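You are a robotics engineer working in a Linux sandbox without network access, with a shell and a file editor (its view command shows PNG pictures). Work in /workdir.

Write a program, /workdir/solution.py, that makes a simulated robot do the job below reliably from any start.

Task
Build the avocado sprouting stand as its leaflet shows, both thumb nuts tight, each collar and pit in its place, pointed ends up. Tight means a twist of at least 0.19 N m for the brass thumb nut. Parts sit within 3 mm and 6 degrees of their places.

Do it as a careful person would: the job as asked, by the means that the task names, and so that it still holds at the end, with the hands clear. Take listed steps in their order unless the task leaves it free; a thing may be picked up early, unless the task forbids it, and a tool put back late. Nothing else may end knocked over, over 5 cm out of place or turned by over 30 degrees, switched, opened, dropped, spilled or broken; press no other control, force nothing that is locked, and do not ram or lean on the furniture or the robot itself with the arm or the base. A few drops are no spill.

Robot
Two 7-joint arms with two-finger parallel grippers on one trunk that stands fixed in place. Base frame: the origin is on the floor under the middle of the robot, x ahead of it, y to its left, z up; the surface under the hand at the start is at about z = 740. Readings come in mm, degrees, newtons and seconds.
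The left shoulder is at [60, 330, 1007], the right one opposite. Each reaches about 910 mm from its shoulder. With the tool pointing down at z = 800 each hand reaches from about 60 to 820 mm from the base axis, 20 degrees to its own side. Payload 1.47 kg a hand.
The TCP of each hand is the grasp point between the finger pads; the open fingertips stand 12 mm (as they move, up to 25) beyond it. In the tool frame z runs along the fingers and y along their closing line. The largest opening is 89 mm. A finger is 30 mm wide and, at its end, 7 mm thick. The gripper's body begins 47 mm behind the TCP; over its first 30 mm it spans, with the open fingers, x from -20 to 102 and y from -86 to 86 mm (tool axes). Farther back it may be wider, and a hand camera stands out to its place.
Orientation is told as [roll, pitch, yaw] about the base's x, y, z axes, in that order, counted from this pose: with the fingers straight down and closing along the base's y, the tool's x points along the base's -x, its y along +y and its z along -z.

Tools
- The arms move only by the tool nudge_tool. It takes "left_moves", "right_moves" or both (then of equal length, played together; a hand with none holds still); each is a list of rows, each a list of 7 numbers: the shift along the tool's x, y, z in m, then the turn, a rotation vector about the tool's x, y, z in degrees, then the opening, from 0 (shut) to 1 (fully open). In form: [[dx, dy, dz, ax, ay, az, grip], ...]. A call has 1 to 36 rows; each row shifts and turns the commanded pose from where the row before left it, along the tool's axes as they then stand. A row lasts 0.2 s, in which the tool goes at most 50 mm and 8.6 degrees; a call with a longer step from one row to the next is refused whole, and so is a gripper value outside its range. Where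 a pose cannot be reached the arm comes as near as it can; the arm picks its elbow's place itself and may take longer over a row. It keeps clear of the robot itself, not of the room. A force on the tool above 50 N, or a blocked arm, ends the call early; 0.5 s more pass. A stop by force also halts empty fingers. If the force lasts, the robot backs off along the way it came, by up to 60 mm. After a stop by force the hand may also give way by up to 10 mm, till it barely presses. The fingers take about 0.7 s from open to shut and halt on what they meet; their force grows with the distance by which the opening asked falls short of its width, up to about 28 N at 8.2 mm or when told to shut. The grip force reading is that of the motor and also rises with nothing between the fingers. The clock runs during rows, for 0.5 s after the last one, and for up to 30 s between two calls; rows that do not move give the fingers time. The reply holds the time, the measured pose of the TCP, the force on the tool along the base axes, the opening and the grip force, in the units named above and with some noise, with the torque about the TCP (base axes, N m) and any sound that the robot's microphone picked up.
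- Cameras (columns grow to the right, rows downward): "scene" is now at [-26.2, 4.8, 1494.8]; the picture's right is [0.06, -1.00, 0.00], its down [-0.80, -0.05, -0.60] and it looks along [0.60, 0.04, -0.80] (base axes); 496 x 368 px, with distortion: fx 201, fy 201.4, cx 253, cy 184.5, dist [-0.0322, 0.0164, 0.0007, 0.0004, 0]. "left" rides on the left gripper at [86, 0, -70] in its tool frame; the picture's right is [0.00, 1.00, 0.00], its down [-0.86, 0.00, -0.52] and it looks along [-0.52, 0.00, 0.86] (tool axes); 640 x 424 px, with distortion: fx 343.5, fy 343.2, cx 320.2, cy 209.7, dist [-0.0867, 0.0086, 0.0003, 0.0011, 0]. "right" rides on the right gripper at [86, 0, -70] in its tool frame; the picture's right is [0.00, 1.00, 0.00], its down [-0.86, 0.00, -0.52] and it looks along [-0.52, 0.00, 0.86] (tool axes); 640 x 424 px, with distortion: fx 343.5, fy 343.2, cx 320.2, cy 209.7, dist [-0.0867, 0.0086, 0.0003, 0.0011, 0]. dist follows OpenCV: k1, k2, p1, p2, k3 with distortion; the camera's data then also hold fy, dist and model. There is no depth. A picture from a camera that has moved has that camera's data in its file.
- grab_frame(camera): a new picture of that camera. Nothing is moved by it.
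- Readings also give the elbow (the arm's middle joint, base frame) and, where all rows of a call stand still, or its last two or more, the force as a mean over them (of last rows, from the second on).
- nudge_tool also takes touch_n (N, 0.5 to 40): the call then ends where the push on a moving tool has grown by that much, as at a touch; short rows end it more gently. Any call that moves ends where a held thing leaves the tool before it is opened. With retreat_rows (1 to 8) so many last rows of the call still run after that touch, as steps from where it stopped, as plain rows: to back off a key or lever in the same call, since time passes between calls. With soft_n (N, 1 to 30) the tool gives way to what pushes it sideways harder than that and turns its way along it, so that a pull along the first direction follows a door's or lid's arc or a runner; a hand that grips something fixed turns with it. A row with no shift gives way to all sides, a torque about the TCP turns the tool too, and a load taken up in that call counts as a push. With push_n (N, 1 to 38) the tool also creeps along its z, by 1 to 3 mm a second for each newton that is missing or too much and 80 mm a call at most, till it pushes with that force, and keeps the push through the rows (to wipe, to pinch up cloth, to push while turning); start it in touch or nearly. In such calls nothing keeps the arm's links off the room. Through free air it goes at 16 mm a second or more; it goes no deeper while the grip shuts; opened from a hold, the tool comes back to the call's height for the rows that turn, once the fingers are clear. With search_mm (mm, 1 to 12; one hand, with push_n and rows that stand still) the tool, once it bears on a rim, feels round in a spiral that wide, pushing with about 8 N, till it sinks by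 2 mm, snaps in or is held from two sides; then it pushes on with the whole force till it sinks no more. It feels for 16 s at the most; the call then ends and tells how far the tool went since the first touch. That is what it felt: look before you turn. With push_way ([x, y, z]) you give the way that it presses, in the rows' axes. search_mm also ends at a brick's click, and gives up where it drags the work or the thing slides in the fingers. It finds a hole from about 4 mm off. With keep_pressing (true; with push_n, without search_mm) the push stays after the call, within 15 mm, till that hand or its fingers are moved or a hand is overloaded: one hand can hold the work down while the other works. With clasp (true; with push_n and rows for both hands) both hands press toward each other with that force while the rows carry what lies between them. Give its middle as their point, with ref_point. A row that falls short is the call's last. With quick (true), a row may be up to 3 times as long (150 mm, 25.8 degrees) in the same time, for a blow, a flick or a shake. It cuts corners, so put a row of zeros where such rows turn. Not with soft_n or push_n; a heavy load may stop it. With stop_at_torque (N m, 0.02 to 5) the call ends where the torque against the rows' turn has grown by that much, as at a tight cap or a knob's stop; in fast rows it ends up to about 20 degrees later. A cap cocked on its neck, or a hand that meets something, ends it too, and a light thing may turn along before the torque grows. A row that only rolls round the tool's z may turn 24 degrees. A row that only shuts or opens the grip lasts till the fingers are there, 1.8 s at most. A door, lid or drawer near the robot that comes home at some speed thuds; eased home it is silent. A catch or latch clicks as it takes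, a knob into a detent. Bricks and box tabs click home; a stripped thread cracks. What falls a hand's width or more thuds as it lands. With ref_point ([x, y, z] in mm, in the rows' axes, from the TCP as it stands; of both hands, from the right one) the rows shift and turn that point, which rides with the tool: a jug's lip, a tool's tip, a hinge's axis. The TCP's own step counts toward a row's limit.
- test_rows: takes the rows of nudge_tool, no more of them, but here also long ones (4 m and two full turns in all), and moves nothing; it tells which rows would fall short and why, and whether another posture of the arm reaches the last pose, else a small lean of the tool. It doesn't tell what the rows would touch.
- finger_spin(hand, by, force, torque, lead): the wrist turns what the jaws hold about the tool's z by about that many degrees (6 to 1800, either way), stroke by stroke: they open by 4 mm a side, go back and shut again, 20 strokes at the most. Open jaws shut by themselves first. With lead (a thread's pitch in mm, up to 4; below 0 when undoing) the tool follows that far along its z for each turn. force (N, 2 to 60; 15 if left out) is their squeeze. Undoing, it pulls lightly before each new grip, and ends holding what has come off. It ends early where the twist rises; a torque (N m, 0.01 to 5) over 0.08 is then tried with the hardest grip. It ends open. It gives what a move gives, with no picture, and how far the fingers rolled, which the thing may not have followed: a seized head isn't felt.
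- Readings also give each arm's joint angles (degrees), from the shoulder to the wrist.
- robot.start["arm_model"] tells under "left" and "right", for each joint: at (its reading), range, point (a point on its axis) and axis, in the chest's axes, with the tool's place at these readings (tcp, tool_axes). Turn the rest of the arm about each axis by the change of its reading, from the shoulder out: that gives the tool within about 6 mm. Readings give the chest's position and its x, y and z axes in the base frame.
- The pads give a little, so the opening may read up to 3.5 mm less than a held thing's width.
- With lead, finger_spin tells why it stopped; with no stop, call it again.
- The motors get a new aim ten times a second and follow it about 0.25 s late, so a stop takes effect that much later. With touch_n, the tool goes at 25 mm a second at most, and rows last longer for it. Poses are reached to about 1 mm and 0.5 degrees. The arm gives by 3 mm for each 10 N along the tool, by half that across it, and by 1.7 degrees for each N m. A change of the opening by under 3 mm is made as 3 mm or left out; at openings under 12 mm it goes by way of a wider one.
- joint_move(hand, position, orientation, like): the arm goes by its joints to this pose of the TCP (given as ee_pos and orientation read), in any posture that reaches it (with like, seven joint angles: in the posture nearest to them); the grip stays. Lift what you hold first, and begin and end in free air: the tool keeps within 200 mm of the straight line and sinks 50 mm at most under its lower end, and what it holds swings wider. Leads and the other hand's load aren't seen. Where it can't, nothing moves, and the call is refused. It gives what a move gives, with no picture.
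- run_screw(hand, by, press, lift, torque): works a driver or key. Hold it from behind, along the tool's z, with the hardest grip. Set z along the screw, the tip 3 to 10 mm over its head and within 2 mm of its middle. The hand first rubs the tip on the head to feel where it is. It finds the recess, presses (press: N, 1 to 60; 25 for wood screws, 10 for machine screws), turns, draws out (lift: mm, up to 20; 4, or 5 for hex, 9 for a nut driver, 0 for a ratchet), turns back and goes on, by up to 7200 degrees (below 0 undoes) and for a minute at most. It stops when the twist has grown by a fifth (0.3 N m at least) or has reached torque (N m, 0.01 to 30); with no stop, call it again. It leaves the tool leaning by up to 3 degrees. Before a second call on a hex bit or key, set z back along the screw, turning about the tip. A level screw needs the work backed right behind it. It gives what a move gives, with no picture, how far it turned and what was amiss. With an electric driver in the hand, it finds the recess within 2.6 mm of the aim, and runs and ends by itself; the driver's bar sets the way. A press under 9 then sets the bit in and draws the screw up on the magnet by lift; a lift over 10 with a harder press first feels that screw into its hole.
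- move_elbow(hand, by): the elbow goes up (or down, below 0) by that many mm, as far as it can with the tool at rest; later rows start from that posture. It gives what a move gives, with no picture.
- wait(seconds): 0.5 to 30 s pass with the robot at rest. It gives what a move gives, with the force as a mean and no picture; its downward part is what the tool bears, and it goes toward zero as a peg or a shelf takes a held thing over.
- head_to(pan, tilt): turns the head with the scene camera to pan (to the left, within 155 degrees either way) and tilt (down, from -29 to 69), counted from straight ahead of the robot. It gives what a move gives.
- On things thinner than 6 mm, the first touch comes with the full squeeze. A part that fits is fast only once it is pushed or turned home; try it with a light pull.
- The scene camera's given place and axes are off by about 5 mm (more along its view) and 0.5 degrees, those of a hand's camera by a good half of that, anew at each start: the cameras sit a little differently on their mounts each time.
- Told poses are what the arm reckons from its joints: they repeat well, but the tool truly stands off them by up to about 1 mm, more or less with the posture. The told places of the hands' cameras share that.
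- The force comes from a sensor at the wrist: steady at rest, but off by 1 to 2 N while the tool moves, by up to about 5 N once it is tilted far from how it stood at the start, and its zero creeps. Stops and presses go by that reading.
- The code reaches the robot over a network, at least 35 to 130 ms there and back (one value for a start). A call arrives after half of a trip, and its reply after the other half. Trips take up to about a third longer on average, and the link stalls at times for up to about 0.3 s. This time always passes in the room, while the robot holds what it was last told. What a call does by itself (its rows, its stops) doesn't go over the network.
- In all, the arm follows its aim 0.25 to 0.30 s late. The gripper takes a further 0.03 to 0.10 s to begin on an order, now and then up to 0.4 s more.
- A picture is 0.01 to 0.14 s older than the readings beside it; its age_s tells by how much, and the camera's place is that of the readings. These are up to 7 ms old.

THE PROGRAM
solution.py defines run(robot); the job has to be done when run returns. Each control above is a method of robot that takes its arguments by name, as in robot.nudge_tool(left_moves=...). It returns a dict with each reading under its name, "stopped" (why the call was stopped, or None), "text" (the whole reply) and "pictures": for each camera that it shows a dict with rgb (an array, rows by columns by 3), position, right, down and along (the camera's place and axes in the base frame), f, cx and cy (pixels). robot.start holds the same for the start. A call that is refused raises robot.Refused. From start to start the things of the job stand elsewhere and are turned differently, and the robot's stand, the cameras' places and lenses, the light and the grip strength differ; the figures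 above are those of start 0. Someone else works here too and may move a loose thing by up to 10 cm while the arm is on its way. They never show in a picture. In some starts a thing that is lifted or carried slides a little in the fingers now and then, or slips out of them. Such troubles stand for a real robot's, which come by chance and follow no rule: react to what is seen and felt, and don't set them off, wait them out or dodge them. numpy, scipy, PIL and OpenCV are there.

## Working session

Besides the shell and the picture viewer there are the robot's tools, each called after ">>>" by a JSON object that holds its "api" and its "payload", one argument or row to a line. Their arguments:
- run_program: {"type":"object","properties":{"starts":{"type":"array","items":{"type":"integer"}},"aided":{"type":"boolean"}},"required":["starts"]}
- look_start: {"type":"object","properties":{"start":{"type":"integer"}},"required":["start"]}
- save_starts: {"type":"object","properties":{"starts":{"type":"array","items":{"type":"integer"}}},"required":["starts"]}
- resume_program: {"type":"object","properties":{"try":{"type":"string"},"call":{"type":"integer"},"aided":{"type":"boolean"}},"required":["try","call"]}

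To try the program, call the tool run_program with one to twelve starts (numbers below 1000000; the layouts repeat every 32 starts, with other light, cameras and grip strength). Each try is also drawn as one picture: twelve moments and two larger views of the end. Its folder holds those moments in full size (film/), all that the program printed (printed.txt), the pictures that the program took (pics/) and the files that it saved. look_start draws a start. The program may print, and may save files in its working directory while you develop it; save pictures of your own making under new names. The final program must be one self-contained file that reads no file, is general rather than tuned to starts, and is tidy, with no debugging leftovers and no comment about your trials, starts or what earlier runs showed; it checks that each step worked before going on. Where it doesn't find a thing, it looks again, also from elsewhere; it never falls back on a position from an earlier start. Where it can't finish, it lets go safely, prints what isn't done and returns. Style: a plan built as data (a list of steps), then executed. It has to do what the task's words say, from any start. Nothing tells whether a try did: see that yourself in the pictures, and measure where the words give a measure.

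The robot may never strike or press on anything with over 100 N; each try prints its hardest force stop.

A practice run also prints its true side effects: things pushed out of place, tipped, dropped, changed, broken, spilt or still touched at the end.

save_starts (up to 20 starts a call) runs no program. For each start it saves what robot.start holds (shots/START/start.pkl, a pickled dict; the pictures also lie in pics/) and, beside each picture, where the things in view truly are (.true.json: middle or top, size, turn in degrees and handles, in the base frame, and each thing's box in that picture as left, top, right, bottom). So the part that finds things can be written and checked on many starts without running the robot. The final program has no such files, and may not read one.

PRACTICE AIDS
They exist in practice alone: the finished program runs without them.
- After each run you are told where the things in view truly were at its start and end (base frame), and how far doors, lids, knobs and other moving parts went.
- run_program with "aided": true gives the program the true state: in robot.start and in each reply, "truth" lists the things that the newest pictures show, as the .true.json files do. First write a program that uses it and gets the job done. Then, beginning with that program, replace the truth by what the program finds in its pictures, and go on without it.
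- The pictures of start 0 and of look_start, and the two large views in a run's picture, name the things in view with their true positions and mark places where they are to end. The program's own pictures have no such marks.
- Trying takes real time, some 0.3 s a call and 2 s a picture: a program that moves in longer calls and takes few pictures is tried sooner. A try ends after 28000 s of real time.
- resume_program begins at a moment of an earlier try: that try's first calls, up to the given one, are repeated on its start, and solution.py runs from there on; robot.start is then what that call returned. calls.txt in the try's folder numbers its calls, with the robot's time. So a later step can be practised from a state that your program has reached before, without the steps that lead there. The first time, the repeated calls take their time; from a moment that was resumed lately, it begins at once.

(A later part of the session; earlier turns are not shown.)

>>> {"api": "run_program", "payload": {
  "starts": [600,601,602,603,604,605,606,607,608,609,610,611]
}}

```text
start 600: the program ran to its end; ended at 1087 s after 426 calls; force stops 0; side effects: none; picture: runs/054_start600/film.png
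truly, at the start (base frame, mm): sprouting stand base middle [646.0, 40.0, 751.0], turned -90.0 degrees; stand post middle [568.0, 358.0, 791.0], turned -103.0 degrees; stand post middle [556.0, 303.0, 791.0], turned -103.0 degrees; vase rail middle [542.0, -7.0, 762.0], turned 84.0 degrees; glass vase middle [807.0, 319.0, 790.0], turned 62.0 degrees; white pit collar middle [512.0, -300.0, 749.0], turned -35.0 degrees; bare avocado pit middle [718.0, -234.0, 809.0], turned -91.0 degrees; glass vase middle [704.0, 360.0, 790.0], turned 16.0 degrees; teal pit collar middle [742.0, -29.0, 749.0], turned -15.0 degrees; sprouted avocado pit middle [717.0, -294.0, 807.0], turned -91.0 degrees; glass vase middle [735.0, 144.0, 790.0], turned 136.0 degrees; yellow pit collar middle [611.0, -207.0, 749.0], turned -92.0 degrees; leafy avocado pit middle [428.0, -45.0, 755.0], turned -168.0 degrees; bamboo stake middle [716.0, -330.0, 852.0], turned -91.0 degrees; brass thumb nut middle [663.0, 278.0, 748.0], turned -94.0 degrees; brass thumb nut middle [383.0, 183.0, 748.0], turned 106.0 degrees
truly, at the end (base frame, mm): sprouting stand base middle [646.0, 39.0, 751.0], turned -90.0 degrees; stand post middle [645.0, 169.0, 793.0], turned 178.0 degrees; stand post middle [647.0, -91.0, 793.0], turned -92.0 degrees; vase rail middle [647.0, 40.0, 824.0], turned -90.0 degrees; glass vase middle [647.0, -39.0, 806.0], turned 3.0 degrees; white pit collar middle [646.0, 117.0, 857.0], turned -4.0 degrees; bare avocado pit middle [646.0, 117.0, 874.0], turned -106.0 degrees; glass vase middle [646.0, 117.0, 806.0], turned -43.0 degrees; teal pit collar middle [647.0, 40.0, 857.0], turned 0.0 degrees; sprouted avocado pit middle [646.0, 40.0, 871.0], turned 45.0 degrees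; glass vase middle [646.0, 39.0, 806.0], turned 106.0 degrees; yellow pit collar middle [647.0, -39.0, 857.0], turned -61.0 degrees; leafy avocado pit middle [648.0, -37.0, 893.0], turned 75.0 degrees; bamboo stake middle [667.0, 0.0, 846.0], turned -31.0 degrees; brass thumb nut middle [647.0, -91.0, 837.0], turned 148.0 degrees; brass thumb nut middle [645.0, 169.0, 837.0], turned 108.0 degrees
truly, parts that move: brown carton left bottom flap turns from 90 (shut) to 0 (open) degrees: 0 at the start, 0 to 0 on the way, 0 at the end
Trouble with the sprouted pit: the part does not sit right.
The stand is built.

start 601: the program ran to its end; ended at 1105 s after 424 calls; force stops 0; side effects: none; picture: runs/054_start601/film.png
truly, at the start (base frame, mm): sprouting stand base middle [646.0, -10.0, 751.0], turned -90.0 degrees; stand post middle [521.0, 259.0, 791.0], turned -76.0 degrees; stand post middle [534.0, 205.0, 791.0], turned -76.0 degrees; vase rail middle [442.0, -132.0, 762.0], turned -140.0 degrees; glass vase middle [624.0, 228.0, 790.0], turned 6.0 degrees; white pit collar middle [644.0, -298.0, 749.0], turned 98.0 degrees; bare avocado pit middle [741.0, -285.0, 809.0], turned -90.0 degrees; glass vase middle [536.0, 343.0, 790.0], turned -109.0 degrees; teal pit collar middle [407.0, -117.0, 749.0], turned 68.0 degrees; sprouted avocado pit middle [741.0, -345.0, 807.0], turned -90.0 degrees; glass vase middle [402.0, 202.0, 790.0], turned -141.0 degrees; yellow pit collar middle [439.0, -235.0, 749.0], turned -66.0 degrees; leafy avocado pit middle [656.0, -213.0, 755.0], turned 135.0 degrees; bamboo stake middle [741.0, -380.0, 852.0], turned -90.0 degrees; brass thumb nut middle [433.0, 299.0, 748.0], turned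 33.0 degrees; brass thumb nut middle [405.0, 25.0, 748.0], turned -164.0 degrees
truly, at the end (base frame, mm): sprouting stand base middle [646.0, -9.0, 751.0], turned -90.0 degrees; stand post middle [646.0, 121.0, 793.0], turned -2.0 degrees; stand post middle [646.0, -139.0, 793.0], turned -93.0 degrees; vase rail middle [646.0, -10.0, 824.0], turned -90.0 degrees; glass vase middle [646.0, -88.0, 806.0], turned -40.0 degrees; white pit collar middle [647.0, 69.0, 857.0], turned 173.0 degrees; bare avocado pit middle [647.0, 69.0, 874.0], turned -90.0 degrees; glass vase middle [645.0, -10.0, 806.0], turned -154.0 degrees; teal pit collar middle [646.0, -9.0, 857.0], turned 82.0 degrees; sprouted avocado pit middle [646.0, -9.0, 871.0], turned 0.0 degrees; glass vase middle [646.0, 68.0, 806.0], turned 175.0 degrees; yellow pit collar middle [646.0, -87.0, 857.0], turned -35.0 degrees; leafy avocado pit middle [648.0, -85.0, 893.0], turned 52.0 degrees; bamboo stake middle [667.0, -48.0, 846.0], turned -150.0 degrees; brass thumb nut middle [646.0, -139.0, 837.0], turned -10.0 degrees; brass thumb nut middle [646.0, 121.0, 837.0], turned -147.0 degrees
The stand is built.

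start 602: the program ran to its end; ended at 1040 s after 412 calls; force stops 0; side effects: none; picture: runs/054_start602/film.png
truly, at the start (base frame, mm): sprouting stand base middle [658.0, -44.0, 751.0], turned -99.0 degrees; stand post middle [518.0, 217.0, 791.0], turned -90.0 degrees; stand post middle [518.0, 161.0, 791.0], turned -90.0 degrees; vase rail middle [530.0, -63.0, 762.0], turned -91.0 degrees; glass vase middle [686.0, 266.0, 790.0], turned -110.0 degrees; white pit collar middle [841.0, -333.0, 749.0], turned 71.0 degrees; bare avocado pit middle [746.0, -320.0, 809.0], turned -87.0 degrees; glass vase middle [445.0, 133.0, 790.0], turned 179.0 degrees; teal pit collar middle [660.0, -286.0, 749.0], turned -66.0 degrees; sprouted avocado pit middle [749.0, -380.0, 807.0], turned -87.0 degrees; glass vase middle [397.0, -13.0, 790.0], turned -166.0 degrees; yellow pit collar middle [488.0, -282.0, 749.0], turned -103.0 degrees; leafy avocado pit middle [395.0, -235.0, 758.0], turned 29.0 degrees; bamboo stake middle [751.0, -416.0, 852.0], turned -87.0 degrees; brass thumb nut middle [366.0, 278.0, 748.0], turned -117.0 degrees; brass thumb nut middle [681.0, 149.0, 748.0], turned 139.0 degrees
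truly, at the end (base frame, mm): sprouting stand base middle [658.0, -45.0, 751.0], turned -98.0 degrees; stand post middle [677.0, 84.0, 793.0], turned -11.0 degrees; stand post middle [639.0, -173.0, 793.0], turned -101.0 degrees; vase rail middle [658.0, -44.0, 824.0], turned -98.0 degrees; glass vase middle [646.0, -122.0, 806.0], turned -163.0 degrees; white pit collar middle [669.0, 33.0, 857.0], turned 138.0 degrees; bare avocado pit middle [669.0, 33.0, 874.0], turned -95.0 degrees; glass vase middle [669.0, 32.0, 806.0], turned 141.0 degrees; teal pit collar middle [658.0, -45.0, 857.0], turned -44.0 degrees; sprouted avocado pit middle [658.0, -45.0, 871.0], turned -111.0 degrees; glass vase middle [658.0, -45.0, 806.0], turned -175.0 degrees; yellow pit collar middle [646.0, -122.0, 857.0], turned -66.0 degrees; leafy avocado pit middle [644.0, -122.0, 893.0], turned 170.0 degrees; bamboo stake middle [672.0, -87.0, 846.0], turned -35.0 degrees; brass thumb nut middle [677.0, 84.0, 837.0], turned -134.0 degrees; brass thumb nut middle [639.0, -173.0, 837.0], turned 85.0 degrees
Trouble with the sprouted pit: the part does not sit right.
The stand is built.

start 603: the program ran to its end; ended at 1167 s after 494 calls; force stops 0; side effects: none; picture: runs/054_start603/film.png
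truly, at the start (base frame, mm): sprouting stand base middle [646.0, 90.0, 751.0], turned -90.0 degrees; stand post middle [625.0, 399.0, 791.0], turned -93.0 degrees; stand post middle [623.0, 343.0, 791.0], turned -93.0 degrees; vase rail middle [401.0, 29.0, 749.0], turned -117.0 degrees; glass vase middle [753.0, 346.0, 790.0], turned 104.0 degrees; white pit collar middle [742.0, -15.0, 749.0], turned 17.0 degrees; bare avocado pit middle [741.0, -185.0, 809.0], turned -90.0 degrees; glass vase middle [743.0, 72.0, 790.0], turned -25.0 degrees; teal pit collar middle [549.0, -162.0, 749.0], turned -167.0 degrees; sprouted avocado pit middle [741.0, -245.0, 807.0], turned -90.0 degrees; glass vase middle [729.0, 185.0, 790.0], turned 6.0 degrees; yellow pit collar middle [458.0, -215.0, 749.0], turned 165.0 degrees; leafy avocado pit middle [621.0, -228.0, 757.0], turned -161.0 degrees; bamboo stake middle [741.0, -280.0, 852.0], turned -90.0 degrees; brass thumb nut middle [531.0, 292.0, 748.0], turned -92.0 degrees; brass thumb nut middle [609.0, 271.0, 748.0], turned 108.0 degrees
truly, at the end (base frame, mm): sprouting stand base middle [645.0, 90.0, 751.0], turned -91.0 degrees; stand post middle [646.0, 220.0, 793.0], turned 177.0 degrees; stand post middle [644.0, -40.0, 793.0], turned -93.0 degrees; vase rail middle [645.0, 91.0, 824.0], turned -90.0 degrees; glass vase middle [645.0, 91.0, 806.0], turned 58.0 degrees; white pit collar middle [646.0, 168.0, 857.0], turned 29.0 degrees; bare avocado pit middle [646.0, 168.0, 874.0], turned -90.0 degrees; glass vase middle [644.0, 13.0, 806.0], turned -72.0 degrees; teal pit collar middle [645.0, 90.0, 857.0], turned 178.0 degrees; sprouted avocado pit middle [645.0, 90.0, 871.0], turned 124.0 degrees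; glass vase middle [646.0, 169.0, 806.0], turned -39.0 degrees; yellow pit collar middle [645.0, 13.0, 857.0], turned -167.0 degrees; leafy avocado pit middle [643.0, 15.0, 893.0], turned 114.0 degrees; bamboo stake middle [666.0, 51.0, 846.0], turned -112.0 degrees; brass thumb nut middle [646.0, 220.0, 837.0], turned -124.0 degrees; brass thumb nut middle [644.0, -40.0, 837.0], turned -45.0 degrees
truly, parts that move: brown carton left bottom flap turns from 90 (shut) to 0 (open) degrees: 0 at the start, 0 to 0 on the way, 0 at the end
Trouble with the white collar: the part is not where it was seen.
Trouble with the sprouted pit: the part does not sit right.
Trouble with the leafy pit: the part does not sit right.
Trouble with the leafy pit: the part does not sit right.
The stand is built.

start 604: the program ran to its end; ended at 1206 s after 498 calls; force stops 0; side effects: none; picture: runs/054_start604/film.png
truly, at the start (base frame, mm): sprouting stand base middle [634.0, 32.0, 751.0], turned -89.0 degrees; stand post middle [573.0, 368.0, 791.0], turned -107.0 degrees; stand post middle [556.0, 315.0, 791.0], turned -107.0 degrees; vase rail middle [456.0, -66.0, 758.0], turned -55.0 degrees; glass vase middle [303.0, 257.0, 790.0], turned -23.0 degrees; white pit collar middle [453.0, -283.0, 749.0], turned -38.0 degrees; bare avocado pit middle [744.0, -225.0, 809.0], turned -92.0 degrees; glass vase middle [419.0, 141.0, 790.0], turned 176.0 degrees; teal pit collar middle [632.0, -179.0, 749.0], turned -62.0 degrees; sprouted avocado pit middle [742.0, -285.0, 807.0], turned -92.0 degrees; glass vase middle [657.0, 364.0, 790.0], turned -68.0 degrees; yellow pit collar middle [547.0, -197.0, 749.0], turned -86.0 degrees; leafy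 avocado pit middle [750.0, -36.0, 755.0], turned 13.0 degrees; bamboo stake middle [741.0, -321.0, 852.0], turned -92.0 degrees; brass thumb nut middle [448.0, 203.0, 748.0], turned -166.0 degrees; brass thumb nut middle [419.0, 301.0, 748.0], turned -69.0 degrees
truly, at the end (base frame, mm): sprouting stand base middle [633.0, 33.0, 751.0], turned -89.0 degrees; stand post middle [636.0, -97.0, 793.0], turned -91.0 degrees; stand post middle [630.0, 162.0, 793.0], turned 179.0 degrees; vase rail middle [634.0, 33.0, 824.0], turned -89.0 degrees; glass vase middle [632.0, 111.0, 806.0], turned -66.0 degrees; white pit collar middle [632.0, 111.0, 857.0], turned -6.0 degrees; bare avocado pit middle [632.0, 111.0, 874.0], turned -78.0 degrees; glass vase middle [634.0, 33.0, 806.0], turned 177.0 degrees; teal pit collar middle [634.0, 34.0, 857.0], turned -48.0 degrees; sprouted avocado pit middle [634.0, 34.0, 871.0], turned -89.0 degrees; glass vase middle [635.0, -45.0, 806.0], turned -127.0 degrees; yellow pit collar middle [635.0, -44.0, 857.0], turned -55.0 degrees; leafy avocado pit middle [635.0, -42.0, 893.0], turned 84.0 degrees; bamboo stake middle [656.0, -6.0, 846.0], turned -32.0 degrees; brass thumb nut middle [636.0, -97.0, 837.0], turned 137.0 degrees; brass thumb nut middle [631.0, 162.0, 837.0], turned -95.0 degrees
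Trouble with the sprouted pit: the part does not sit right.
The stand is built.

start 605: the program ran to its end; ended at 1266 s after 470 calls; force stops 0; side effects: none; picture: runs/054_start605/film.png
truly, at the start (base frame, mm): sprouting stand base middle [629.0, -12.0, 751.0], turned -90.0 degrees; stand post middle [530.0, 282.0, 791.0], turned -54.0 degrees; stand post middle [563.0, 237.0, 791.0], turned -54.0 degrees; vase rail middle [435.0, -153.0, 748.0], turned 66.0 degrees; glass vase middle [730.0, -82.0, 790.0], turned 7.0 degrees; white pit collar middle [521.0, -391.0, 749.0], turned 110.0 degrees; bare avocado pit middle [723.0, -290.0, 809.0], turned -84.0 degrees; glass vase middle [708.0, 411.0, 790.0], turned 67.0 degrees; teal pit collar middle [388.0, -55.0, 749.0], turned 45.0 degrees; sprouted avocado pit middle [729.0, -350.0, 807.0], turned -84.0 degrees; glass vase middle [644.0, 201.0, 790.0], turned 18.0 degrees; yellow pit collar middle [604.0, -254.0, 749.0], turned 7.0 degrees; leafy avocado pit middle [824.0, -327.0, 755.0], turned -150.0 degrees; bamboo stake middle [733.0, -385.0, 852.0], turned -84.0 degrees; brass thumb nut middle [709.0, 154.0, 748.0], turned 17.0 degrees; brass thumb nut middle [715.0, 294.0, 748.0], turned -96.0 degrees
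truly, at the end (base frame, mm): sprouting stand base middle [628.0, -12.0, 751.0], turned -90.0 degrees; stand post middle [627.0, -142.0, 793.0], turned -93.0 degrees; stand post middle [629.0, 118.0, 793.0], turned -93.0 degrees; vase rail middle [628.0, -12.0, 824.0], turned -90.0 degrees; glass vase middle [628.0, -91.0, 806.0], turned 52.0 degrees; white pit collar middle [629.0, 66.0, 857.0], turned 140.0 degrees; bare avocado pit middle [629.0, 66.0, 874.0], turned -99.0 degrees; glass vase middle [629.0, -11.0, 806.0], turned 34.0 degrees; teal pit collar middle [629.0, -12.0, 857.0], turned 44.0 degrees; sprouted avocado pit middle [629.0, -12.0, 871.0], turned 6.0 degrees; glass vase middle [629.0, 67.0, 806.0], turned -27.0 degrees; yellow pit collar middle [628.0, -91.0, 857.0], turned 36.0 degrees; leafy avocado pit middle [628.0, -90.0, 893.0], turned 103.0 degrees; bamboo stake middle [649.0, -51.0, 846.0], turned -24.0 degrees; brass thumb nut middle [627.0, -142.0, 837.0], turned -41.0 degrees; brass thumb nut middle [629.0, 118.0, 837.0], turned -151.0 degrees
Trouble with the thumb nut at the NEW end: the part is not where it was seen.
Trouble with the leafy pit: the part slipped out of the fingers.
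The stand is built.

start 606: the program ran to its end; ended at 821 s after 338 calls; force stops 0; side effects: none; picture: runs/054_start606/film.png
truly, at the start (base frame, mm): sprouting stand base middle [716.0, 125.0, 751.0], turned -97.0 degrees; stand post middle [406.0, 289.0, 791.0], turned -78.0 degrees; stand post middle [418.0, 234.0, 791.0], turned -78.0 degrees; vase rail middle [432.0, -111.0, 754.0], turned -101.0 degrees; glass vase middle [514.0, 434.0, 790.0], turned 16.0 degrees; white pit collar middle [848.0, -221.0, 749.0], turned -119.0 degrees; bare avocado pit middle [748.0, -202.0, 809.0], turned -88.0 degrees; glass vase middle [589.0, 469.0, 790.0], turned 89.0 degrees; teal pit collar middle [496.0, -264.0, 749.0], turned 6.0 degrees; sprouted avocado pit middle [750.0, -262.0, 807.0], turned -88.0 degrees; glass vase middle [700.0, 331.0, 790.0], turned -164.0 degrees; yellow pit collar middle [562.0, -169.0, 749.0], turned 81.0 degrees; leafy avocado pit middle [637.0, -85.0, 755.0], turned 168.0 degrees; bamboo stake middle [751.0, -297.0, 852.0], turned -88.0 degrees; brass thumb nut middle [589.0, 182.0, 748.0], turned 1.0 degrees; brass thumb nut middle [620.0, 346.0, 748.0], turned 25.0 degrees
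truly, at the end (base frame, mm): sprouting stand base middle [655.0, 159.0, 751.0], turned -96.0 degrees; stand post middle [641.0, 30.0, 793.0], turned -96.0 degrees; stand post middle [668.0, 288.0, 793.0], turned 82.0 degrees; vase rail middle [655.0, 159.0, 824.0], turned -96.0 degrees; glass vase middle [514.0, 434.0, 790.0], turned 16.0 degrees; white pit collar middle [848.0, -221.0, 749.0], turned -119.0 degrees; bare avocado pit middle [748.0, -202.0, 809.0], turned -88.0 degrees; glass vase middle [589.0, 469.0, 790.0], turned 89.0 degrees; teal pit collar middle [496.0, -264.0, 749.0], turned 6.0 degrees; sprouted avocado pit middle [750.0, -262.0, 807.0], turned -88.0 degrees; glass vase middle [701.0, 334.0, 790.0], turned -165.0 degrees; yellow pit collar middle [562.0, -169.0, 749.0], turned 81.0 degrees; leafy avocado pit middle [635.0, -84.0, 755.0], turned 170.0 degrees; bamboo stake middle [751.0, -297.0, 852.0], turned -88.0 degrees; brass thumb nut middle [589.0, 182.0, 748.0], turned 1.0 degrees; brass thumb nut middle [668.0, 288.0, 837.0], turned -74.0 degrees
truly, parts that move: brown carton left bottom flap turns from 90 (shut) to 0 (open) degrees: 0 at the start, 0 to 0 on the way, 0 at the end; brown carton left wall turns from 90 (shut) to 0 (open) degrees: 2 at the start, 2 to 2 on the way, 2 at the end
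Trouble with the thumb nut at the IN LEAF end: the part is not where it was seen.
Trouble with the thumb nut at the IN LEAF end: the part is not where it was seen.
Trouble with the thumb nut at the IN LEAF end: the part is not where it was seen.
Trouble with the thumb nut at the IN LEAF end: the part is not where it was seen.
Trouble with the thumb nut at the IN LEAF end: the part is not where it was seen.
Trouble with the thumb nut at the IN LEAF end: the part is not where it was seen.
Trouble with the thumb nut at the IN LEAF end: the part is not where it was seen.
Trouble with the thumb nut at the IN LEAF end: the part is not where it was seen.
Stopped because the part is not where it was seen. Not done: the thumb nut at the IN LEAF end, the vase at NEW, the vase at SPROUTED, the vase at IN LEAF, the white collar, the teal collar, the yellow collar, the bare pit, the sprouted pit, the leafy pit, the stake, putting back what was slid aside, pressing on the thumb nut at the NEW end, pressing on the thumb nut at the IN LEAF end, the last check.

start 607: the program ran to its end; ended at 1022 s after 399 calls; force stops 0; side effects: none; picture: runs/054_start607/film.png
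truly, at the start (base frame, mm): sprouting stand base middle [646.0, 190.0, 751.0], turned -90.0 degrees; stand post middle [525.0, 447.0, 791.0], turned -75.0 degrees; stand post middle [539.0, 393.0, 791.0], turned -75.0 degrees; vase rail middle [488.0, 57.0, 761.0], turned 110.0 degrees; glass vase middle [346.0, 472.0, 790.0], turned 60.0 degrees; white pit collar middle [622.0, -160.0, 749.0], turned -43.0 degrees; bare avocado pit middle [741.0, -85.0, 809.0], turned -90.0 degrees; glass vase middle [352.0, 239.0, 790.0], turned 75.0 degrees; teal pit collar middle [649.0, -24.0, 749.0], turned -99.0 degrees; sprouted avocado pit middle [741.0, -145.0, 807.0], turned -90.0 degrees; glass vase middle [725.0, 448.0, 790.0], turned -143.0 degrees; yellow pit collar middle [742.0, 84.0, 749.0], turned -178.0 degrees; leafy avocado pit middle [829.0, -214.0, 755.0], turned 8.0 degrees; bamboo stake middle [741.0, -180.0, 852.0], turned -90.0 degrees; brass thumb nut middle [428.0, 534.0, 748.0], turned -167.0 degrees; brass thumb nut middle [739.0, 320.0, 748.0], turned -93.0 degrees
truly, at the end (base frame, mm): sprouting stand base middle [645.0, 189.0, 751.0], turned -90.0 degrees; stand post middle [645.0, 60.0, 793.0], turned -93.0 degrees; stand post middle [646.0, 319.0, 793.0], turned -3.0 degrees; vase rail middle [646.0, 189.0, 824.0], turned -90.0 degrees; glass vase middle [645.0, 188.0, 806.0], turned -15.0 degrees; white pit collar middle [647.0, 267.0, 857.0], turned -13.0 degrees; bare avocado pit middle [647.0, 267.0, 874.0], turned -45.0 degrees; glass vase middle [646.0, 266.0, 806.0], turned 30.0 degrees; teal pit collar middle [645.0, 188.0, 857.0], turned 171.0 degrees; sprouted avocado pit middle [645.0, 188.0, 871.0], turned -44.0 degrees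; glass vase middle [646.0, 111.0, 806.0], turned 142.0 degrees; yellow pit collar middle [646.0, 111.0, 857.0], turned 121.0 degrees; leafy avocado pit middle [646.0, 112.0, 893.0], turned 81.0 degrees; bamboo stake middle [667.0, 150.0, 846.0], turned -166.0 degrees; brass thumb nut middle [646.0, 319.0, 837.0], turned 146.0 degrees; brass thumb nut middle [645.0, 60.0, 837.0], turned 160.0 degrees
truly, parts that move: brown carton left bottom flap turns from 90 (shut) to 0 (open) degrees: 0 at the start, 0 to 0 on the way, 0 at the end
Trouble with the stake: the part has shifted.
The stand is built.

start 608: the program ran to its end; ended at 1290 s after 518 calls; force stops 0; side effects: none; picture: runs/054_start608/film.png
truly, at the start (base frame, mm): sprouting stand base middle [648.0, 29.0, 751.0], turned -89.0 degrees; stand post middle [418.0, 202.0, 791.0], turned -118.0 degrees; stand post middle [392.0, 152.0, 791.0], turned -118.0 degrees; vase rail middle [439.0, 26.0, 749.0], turned 175.0 degrees; glass vase middle [650.0, 361.0, 790.0], turned 98.0 degrees; white pit collar middle [588.0, -343.0, 749.0], turned -146.0 degrees; bare avocado pit middle [742.0, -251.0, 809.0], turned -87.0 degrees; glass vase middle [744.0, 45.0, 790.0], turned 136.0 degrees; teal pit collar middle [393.0, -107.0, 749.0], turned -110.0 degrees; sprouted avocado pit middle [746.0, -311.0, 807.0], turned -87.0 degrees; glass vase middle [745.0, 182.0, 790.0], turned 75.0 degrees; yellow pit collar middle [547.0, -160.0, 749.0], turned -99.0 degrees; leafy avocado pit middle [536.0, -249.0, 755.0], turned 111.0 degrees; bamboo stake middle [748.0, -347.0, 852.0], turned -87.0 degrees; brass thumb nut middle [619.0, 464.0, 748.0], turned -163.0 degrees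; brass thumb nut middle [724.0, 265.0, 748.0], turned -159.0 degrees
truly, at the end (base frame, mm): sprouting stand base middle [646.0, 30.0, 751.0], turned -89.0 degrees; stand post middle [643.0, 160.0, 793.0], turned 179.0 degrees; stand post middle [649.0, -100.0, 793.0], turned 179.0 degrees; vase rail middle [646.0, 30.0, 824.0], turned -89.0 degrees; glass vase middle [644.0, 107.0, 806.0], turned 40.0 degrees; white pit collar middle [645.0, 108.0, 857.0], turned -118.0 degrees; bare avocado pit middle [645.0, 108.0, 874.0], turned -101.0 degrees; glass vase middle [647.0, 30.0, 806.0], turned 132.0 degrees; teal pit collar middle [647.0, 29.0, 857.0], turned -93.0 degrees; sprouted avocado pit middle [647.0, 29.0, 871.0], turned 4.0 degrees; glass vase middle [648.0, -48.0, 806.0], turned -148.0 degrees; yellow pit collar middle [649.0, -48.0, 857.0], turned -53.0 degrees; leafy avocado pit middle [648.0, -46.0, 893.0], turned 87.0 degrees; bamboo stake middle [668.0, -9.0, 846.0], turned -25.0 degrees; brass thumb nut middle [643.0, 160.0, 837.0], turned 152.0 degrees; brass thumb nut middle [649.0, -100.0, 837.0], turned 146.0 degrees
Trouble with the vase at SPROUTED: the part slipped out of the fingers.
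Trouble with the vase at SPROUTED: no hand can get at the part.
Trouble with the vase at IN LEAF: the part has shifted.
The stand is built.

start 609: the program ran to its end; ended at 1112 s after 443 calls; force stops 0; side effects: none; picture: runs/054_start609/film.png
truly, at the start (base frame, mm): sprouting stand base middle [634.0, 4.0, 751.0], turned -91.0 degrees; stand post middle [581.0, 282.0, 791.0], turned -109.0 degrees; stand post middle [562.0, 229.0, 791.0], turned -109.0 degrees; vase rail middle [398.0, 127.0, 748.0], turned -75.0 degrees; glass vase middle [430.0, 389.0, 790.0], turned -139.0 degrees; white pit collar middle [635.0, -285.0, 749.0], turned 156.0 degrees; bare avocado pit middle [746.0, -203.0, 809.0], turned -89.0 degrees; glass vase middle [756.0, 279.0, 790.0], turned -4.0 degrees; teal pit collar middle [470.0, -282.0, 749.0], turned 123.0 degrees; sprouted avocado pit middle [747.0, -263.0, 807.0], turned -89.0 degrees; glass vase middle [664.0, 272.0, 790.0], turned -86.0 degrees; yellow pit collar middle [533.0, -183.0, 749.0], turned -114.0 degrees; leafy avocado pit middle [764.0, 116.0, 755.0], turned 2.0 degrees; bamboo stake middle [748.0, -299.0, 852.0], turned -89.0 degrees; brass thumb nut middle [583.0, 398.0, 748.0], turned 37.0 degrees; brass thumb nut middle [675.0, 335.0, 748.0], turned -171.0 degrees
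truly, at the end (base frame, mm): sprouting stand base middle [634.0, 4.0, 751.0], turned -91.0 degrees; stand post middle [632.0, -126.0, 793.0], turned -94.0 degrees; stand post middle [636.0, 134.0, 793.0], turned 177.0 degrees; vase rail middle [634.0, 4.0, 824.0], turned -91.0 degrees; glass vase middle [636.0, 81.0, 806.0], turned 144.0 degrees; white pit collar middle [635.0, 81.0, 857.0], turned 155.0 degrees; bare avocado pit middle [635.0, 81.0, 874.0], turned -105.0 degrees; glass vase middle [633.0, -74.0, 806.0], turned -66.0 degrees; teal pit collar middle [634.0, 4.0, 857.0], turned 167.0 degrees; sprouted avocado pit middle [634.0, 4.0, 871.0], turned 0.0 degrees; glass vase middle [634.0, 4.0, 806.0], turned -133.0 degrees; yellow pit collar middle [634.0, -73.0, 857.0], turned -70.0 degrees; leafy avocado pit middle [634.0, -71.0, 893.0], turned 82.0 degrees; bamboo stake middle [654.0, -36.0, 846.0], turned -149.0 degrees; brass thumb nut middle [636.0, 134.0, 837.0], turned 5.0 degrees; brass thumb nut middle [632.0, -126.0, 837.0], turned 24.0 degrees
truly, parts that move: brown carton left bottom flap turns from 90 (shut) to 0 (open) degrees: 0 at the start, 0 to 0 on the way, 0 at the end; brown carton left wall turns from 90 (shut) to 0 (open) degrees: 2 at the start, 2 to 2 on the way, 2 at the end
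The stand is built.

start 610: the program ran to its end; ended at 1190 s after 461 calls; force stops 0; side effects: none; picture: runs/054_start610/film.png
truly, at the start (base frame, mm): sprouting stand base middle [649.0, -10.0, 751.0], turned -89.0 degrees; stand post middle [522.0, 237.0, 791.0], turned -99.0 degrees; stand post middle [513.0, 182.0, 791.0], turned -99.0 degrees; vase rail middle [442.0, -61.0, 755.0], turned -58.0 degrees; glass vase middle [599.0, 292.0, 790.0], turned -170.0 degrees; white pit collar middle [484.0, -372.0, 749.0], turned -95.0 degrees; bare avocado pit middle [725.0, -290.0, 809.0], turned -97.0 degrees; glass vase middle [402.0, 127.0, 790.0], turned 54.0 degrees; teal pit collar middle [565.0, -316.0, 749.0], turned 146.0 degrees; sprouted avocado pit middle [718.0, -350.0, 807.0], turned -97.0 degrees; glass vase middle [785.0, 279.0, 790.0], turned -165.0 degrees; yellow pit collar middle [745.0, -149.0, 749.0], turned 92.0 degrees; leafy avocado pit middle [499.0, -266.0, 758.0], turned 141.0 degrees; bamboo stake middle [714.0, -385.0, 852.0], turned -97.0 degrees; brass thumb nut middle [339.0, 282.0, 748.0], turned 26.0 degrees; brass thumb nut middle [591.0, 221.0, 748.0], turned -116.0 degrees
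truly, at the end (base frame, mm): sprouting stand base middle [649.0, -10.0, 751.0], turned -90.0 degrees; stand post middle [649.0, -140.0, 793.0], turned 178.0 degrees; stand post middle [648.0, 120.0, 793.0], turned -2.0 degrees; vase rail middle [649.0, -9.0, 824.0], turned -90.0 degrees; glass vase middle [649.0, -10.0, 806.0], turned 145.0 degrees; white pit collar middle [649.0, 68.0, 857.0], turned -49.0 degrees; bare avocado pit middle [648.0, 68.0, 874.0], turned -95.0 degrees; glass vase middle [649.0, 69.0, 806.0], turned 25.0 degrees; teal pit collar middle [649.0, -9.0, 857.0], turned -168.0 degrees; sprouted avocado pit middle [649.0, -10.0, 871.0], turned -7.0 degrees; glass vase middle [649.0, -87.0, 806.0], turned 135.0 degrees; yellow pit collar middle [649.0, -87.0, 857.0], turned 168.0 degrees; leafy avocado pit middle [648.0, -87.0, 893.0], turned 168.0 degrees; bamboo stake middle [670.0, -47.0, 846.0], turned -22.0 degrees; brass thumb nut middle [648.0, 120.0, 837.0], turned 10.0 degrees; brass thumb nut middle [649.0, -140.0, 837.0], turned -118.0 degrees
Trouble with the stake: the part is not where it was seen.
The stand is built.

start 611: the program ran to its end; ended at 1286 s after 512 calls; force stops 0; side effects: none; picture: runs/054_start611/film.png
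truly, at the start (base frame, mm): sprouting stand base middle [646.0, 90.0, 751.0], turned -90.0 degrees; stand post middle [543.0, 379.0, 791.0], turned -90.0 degrees; stand post middle [544.0, 323.0, 791.0], turned -90.0 degrees; vase rail middle [479.0, 47.0, 759.0], turned 103.0 degrees; glass vase middle [676.0, 319.0, 790.0], turned 26.0 degrees; white pit collar middle [610.0, -276.0, 749.0], turned 22.0 degrees; bare avocado pit middle [714.0, -165.0, 809.0], turned -82.0 degrees; glass vase middle [751.0, 291.0, 790.0], turned -86.0 degrees; teal pit collar middle [629.0, -187.0, 749.0], turned 179.0 degrees; sprouted avocado pit middle [723.0, -224.0, 807.0], turned -82.0 degrees; glass vase middle [752.0, 417.0, 790.0], turned -106.0 degrees; yellow pit collar middle [490.0, -159.0, 749.0], turned -57.0 degrees; leafy avocado pit middle [728.0, 155.0, 764.0], turned 69.0 degrees; bamboo stake middle [728.0, -259.0, 852.0], turned -82.0 degrees; brass thumb nut middle [373.0, 402.0, 748.0], turned 57.0 degrees; brass thumb nut middle [351.0, 293.0, 748.0], turned 144.0 degrees
truly, at the end (base frame, mm): sprouting stand base middle [646.0, 90.0, 751.0], turned -90.0 degrees; stand post middle [646.0, 220.0, 793.0], turned 177.0 degrees; stand post middle [646.0, -40.0, 793.0], turned -93.0 degrees; vase rail middle [646.0, 91.0, 824.0], turned -90.0 degrees; glass vase middle [647.0, 169.0, 806.0], turned -34.0 degrees; white pit collar middle [647.0, 169.0, 857.0], turned 66.0 degrees; bare avocado pit middle [647.0, 169.0, 874.0], turned 24.0 degrees; glass vase middle [647.0, 90.0, 806.0], turned -131.0 degrees; teal pit collar middle [647.0, 91.0, 857.0], turned -149.0 degrees; sprouted avocado pit middle [647.0, 91.0, 871.0], turned -7.0 degrees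; glass vase middle [647.0, 12.0, 806.0], turned -168.0 degrees; yellow pit collar middle [646.0, 12.0, 857.0], turned -57.0 degrees; leafy avocado pit middle [646.0, 13.0, 893.0], turned 68.0 degrees; bamboo stake middle [667.0, 52.0, 846.0], turned -129.0 degrees; brass thumb nut middle [646.0, 220.0, 837.0], turned 14.0 degrees; brass thumb nut middle [646.0, -40.0, 837.0], turned 97.0 degrees
Trouble with making room around the base: the part slipped out of the fingers.
Trouble with the leafy pit: the part does not sit right.
Trouble with the leafy pit: the part does not sit right.
Trouble with the stake: the stand is not where it was.
The stand is built.
```

```bash
cd /workdir; ls runs/054_start606; ls runs/054_start606/pics | wc -l; ls runs/054_start606/pics | tail -100 | tr '\n' ' '; cut -c1-150 runs/054_start606/calls.txt | sed -n 130,200p; sed -n 1,130p src/80_building.py
```

```text
calls.txt
film
film.png
pics
printed.txt
solution.py
260
253_left.json 253_left.png 255_left.json 255_left.png 257_left.json 257_left.png 259_left.json 259_left.png 262_left.json 262_left.png 264_left.json 264_left.png 269_right.json 269_right.png 271_right.json 271_right.png 273_right.json 273_right.png 275_right.json 275_right.png 278_left.json 278_left.png 281_left.json 281_left.png 283_left.json 283_left.png 285_left.json 285_left.png 287_left.json 287_left.png 289_left.json 289_left.png 291_left.json 291_left.png 293_left.json 293_left.png 298_right.json 298_right.png 301_right.json 301_right.png 303_right.json 303_right.png 305_right.json 305_right.png 310_left.json 310_left.png 312_left.json 312_left.png 314_left.json 314_left.png 316_left.json 316_left.png 319_left.json 319_left.png 321_left.json 321_left.png 323_left.json 323_left.png 325_left.json 325_left.png 328_right.json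 328_right.png 330_right.json 330_right.png 332_right.json 332_right.png 334_right.json 334_right.png 339_left.json 339_left.png 342_left.json 342_left.png 344_left.json 344_left.png 346_left.json 346_left.png 348_left.json 348_left.png 352_left.json 352_left.png 354_left.json 354_left.png 356_left.json 356_left.png 361_right.json 361_right.png 363_right.json 363_right.png 366_right.json 366_right.png 368_right.json 368_right.png 371_left.json 371_left.png 373_left.json 373_left.png 377_left.json 377_left.png 379_left.json 379_left.png 130 406.5 s nudge_tool
131 407.9 s nudge_tool
132 412.6 s nudge_tool
133 412.7 s grab_frame
134 415.8 s nudge_tool
135 415.9 s grab_frame
136 419.4 s nudge_tool
137 419.6 s grab_frame
138 422.2 s nudge_tool
139 422.3 s grab_frame
140 424.8 s nudge_tool
141 425.0 s grab_frame
142 427.9 s nudge_tool
143 428.0 s grab_frame
144 431.5 s nudge_tool
145 433.6 s nudge_tool
146 433.7 s grab_frame
147 437.0 s nudge_tool
148 437.2 s grab_frame
149 439.9 s nudge_tool
150 440.0 s grab_frame
151 442.2 s nudge_tool
152 442.4 s grab_frame
153 446.8 s nudge_tool
154 452.5 s nudge_tool
155 452.6 s grab_frame
156 456.3 s nudge_tool
157 456.4 s grab_frame
158 459.4 s nudge_tool
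159 463.6 s joint_move
160 468.5 s nudge_tool
161 468.6 s grab_frame
162 475.4 s nudge_tool
163 475.5 s grab_frame
164 479.3 s nudge_tool
165 479.4 s grab_frame
166 482.0 s nudge_tool
167 482.1 s grab_frame
168 484.6 s nudge_tool
169 484.8 s grab_frame
170 487.0 s nudge_tool
171 487.2 s grab_frame
172 490.6 s nudge_tool
173 493.1 s nudge_tool
174 493.2 s grab_frame
175 496.5 s nudge_tool
176 496.6 s grab_frame
177 499.8 s nudge_tool
178 499.9 s grab_frame
179 502.9 s nudge_tool
180 503.1 s grab_frame
181 505.4 s nudge_tool
182 509.8 s joint_move
183 511.5 s nudge_tool
184 517.2 s nudge_tool
185 517.3 s grab_frame
186 521.0 s nudge_tool
187 521.1 s grab_frame
188 525.7 s nudge_tool
189 525.8 s grab_frame
190 533.4 s nudge_tool
191 533.5 s grab_frame
192 537.2 s nudge_tool
193 537.3 s grab_frame
194 539.8 s nudge_tool
195 539.9 s grab_frame
196 542.6 s nudge_tool
197 542.7 s grab_frame
198 544.8 s nudge_tool
199 544.9 s grab_frame
200 547.8 s nudge_tool
# ---------------------------------------------------------------- handling

# Squeeze (N) and twist (N m) of each spin. Weak fingers slip on a nut, so later spins ask for less, but always for more than tight.
NUT_SPINS = ((25, 0.24), (25, 0.24), (15, 0.24), (15, 0.22), (15, 0.21), (15, 0.205))


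def next_peck(misses):
    """Where a hole most likely is that was expected at the origin and was not hit at these spots."""
    spots = np.dstack(np.meshgrid(*[np.arange(-5, 5.1, 0.25)] * 2))
    chance = (1 + np.sum(spots ** 2, 2) / 3) ** -2.5
    for miss in misses:
        chance *= 1 - 0.85 * np.exp(-(np.linalg.norm(spots - miss, axis=2) / 0.85) ** 4)
    return spots.reshape(-1, 2)[ndimage.gaussian_filter(chance, 2.5).argmax()]


class Builder(Lookout):
    """Carries out the steps with both hands."""

    step = ""

    # ---- taking up

    def approach(self, move):
        """Take the hand close to a thing and see that it is still there."""
        hand, part, stance = move.hand, move.part, move.pick
        hand.asked = stance.opening
        self.go(hand, hand.within_reach(shifted(stance.tool, 55 * stance.way), 3))
        shift = self.look_at(hand, part)
        if shift is None:
            raise self.lose(part, "the part is not where it was seen")
        if shift > 2 * SHIFT:
            raise self.shifted_off(part)

    def grasp(self, move):
        """Look at a thing from close by and close the fingers on it."""
        hand, part, stance, grip = move.hand, move.part, move.pick, move.grip
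        self.approach(move)
        in_collar = part.kind.layer == "pit" and part.pose[2, 3] > TABLE + COLLAR_Z
        tool = shifted(part.pose @ flat(0, 0, 0, stance.turn) @ grip.tool, RIM_ROOM * in_collar * UP)
        hand.way_out = stance.way
        hand.move(shifted(tool, 40 * stance.way))
        if hand.move(tool, touch_n=6) and hand.pose[2, 3] > tool[2, 3] + 2 or np.linalg.norm((hand.pose - tool)[:3, 3]) > 5:
            raise self.lose(part, "the hand met something on the way down")
        if (self.look_at(hand, part) or 0) > SHIFT:
            raise self.shifted_off(part)
        if not self.close_on(hand, part):
            raise self.lose(part, "the fingers did not close on the part")

    def close_on(self, hand, part):
        """Close the fingers on a thing. Gives whether they have got it; if not, they open again."""
        before, opening, width = hand.pose, hand.asked, self.scene.kind_of(part).width
        hand.set_opening(width - 10)
        if -5 < hand.opening - width < 3 and gap(hand.pose, before) <= 3:
            return True
        hand.set_opening(opening)
        return False

    def take(self, move):
        """Grip a part and see how it lies between the pads."""
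        hand, part, stance, grip = move.hand, move.part, move.pick, move.grip
        self.grasp(move)
        pad = hand.pad()
        slip = inverse(pad) @ inverse(hand.pose) @ part.pose @ flat(0, 0, 0, stance.turn) @ grip.tool @ pad
        free = float(part.kind.layer == "pit")
        hand.part, hand.way_out = part, None
        hand.hold = pad @ offset(as_six(slip) * (1, 0, 1, free, 1, free)) @ inverse(pad) @ inverse(grip.tool)
        picture = hand.picture()
        level, agreement = self.measure_hold(hand, picture, 1.5, 0.05, 0.05)
        anyhow, better = self.measure_hold(hand, picture, 4, 5, 6)
        hand.hold = anyhow if better > agreement + 0.25 else hand.hold if picture.flat else level
        hand.first_sight = self.measure_hold(hand, picture, 0.05, 5, 3)[0]
        part.pose = hand.pose @ hand.hold
        hand.origin = part.pose, stance

    def take_over(self, move):
        """Have the other hand fetch the overturned rail and hold it up on end, and grip it from behind."""
        giver, hand, rail = move.fetch.hand, move.hand, move.part
        self.take(move.fetch)
        self.pull_out(giver)
        self.go(giver, giver.meeting)
        self.watch_hold(giver, giver.picture())
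        rail.pose = giver.pose @ giver.hold
        righted = rail.pose @ frame(RAIL_THICKNESS * UP, rotation((180, 0, 0)))
        tool = righted @ move.grip.tool
        hand.asked = FULL_OPENING
        self.travel(hand, shifted(tool, -55 * tool[:3, 2]))
        hand.way_out = -tool[:3, 2]
        if hand.move(tool, touch_n=8) or not self.close_on(hand, rail):
            self.withdraw(hand)
            self.check_grip(giver)
            raise Trouble("the rail does not pass from hand to hand")
        self.let_go(giver, FULL_OPENING, -giver.pose[:3, 2])
        hand.part, hand.hold, hand.origin, hand.way_out = rail, inverse(hand.pose) @ righted, giver.origin, None
        rail.overturned = False
        hand.hold = hand.first_sight = self.measure_hold(hand, hand.picture(), 3, 3, 3)[0]
        self.park(giver)
        self.travel(hand, frame(hand.aim[:3, 3], tool_turn(90 * hand.side)))

    def measure_hold(self, hand, picture, level, down, pitch):
        """Fit the held part to a picture of the hand's own camera, given how far it may have gone between the pads."""
        pad = hand.pad()
        egg = 10.0 if hand.part.kind is PITS["leafy"] else 1.0
        pitch = 0.05 if hand.part.kind is NUT else pitch
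        fit = Fit([picture], hand.part.kind.all_edges, lambda x: picture.tool @ pad @ offset(x) @ inverse(pad) @ hand.hold,
                  (level, 0.2, down, 0.15 * egg, pitch, 0.15 * egg)).pin_down(30)
        fit.x *= np.array((1, 0, 1, egg > 1, 1, egg > 1)) * (fit.agreement > 0.25)
        return inverse(picture.tool) @ fit.pose, fit.agreement

    def watch_hold(self, hand, picture):
        """Notice whether the held part has slid in the fingers, by how its picture has changed since it was gripped."""
        cloud = hand.part.kind.cloud
        sunk, agreement = self.measure_hold(hand, picture, 0.05, 5, 3)
        anyhow, better = self.measure_hold(hand, picture, 4, 5, 6)
        if better > agreement + 0.2:
            hand.hold = hand.first_sight = anyhow
        elif min(np.linalg.norm(moved(sunk, cloud) - moved(hold, cloud), axis=1).mean() for hold in (hand.first_sight, hand.hold)) > 1.2:
            hand.hold, hand.first_sight = sunk @ inverse(hand.first_sight) @ hand.hold, sunk

    def sight_tip(self, hand, picture, height=None):
        """Swing the held stake about the pads till its tip lies where it shows against the rail, at its height or a known one."""
        pose, pad = picture.tool @ hand.hold, (picture.tool @ hand.pad())[:3, 3]
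        ahead = unit((picture.eye - pose[:3, 3]) * (1, 1, 0))
        along, across = np.arange(-30, 24, 0.25), np.arange(-6, 6.1, 0.25)
        pixels = picture.pixels(pose[:3, 3] + along[:, None, None] * ahead + across[:, None] * np.cross(ahead, UP))
        straw = picture.sample(picture.layer("straw"), pixels, -1.0)
        stretches = ndimage.find_objects(ndimage.label(straw[:, len(across) // 2] > 0.13)[0])
        length, end = max(((rows.stop - rows.start, rows.stop) for rows, in stretches), default=(0, 0))
        if length > 20 and end < len(along) and straw[end - 20:end + 8].min() > -0.5:
            middle = round(np.average(np.arange(len(across)), weights=np.maximum(straw[end - 14] - 0.12, 0)))
            tip = picture.on_level(pixels[end - 8, middle], pose[2, 3] if height is None else height)
```

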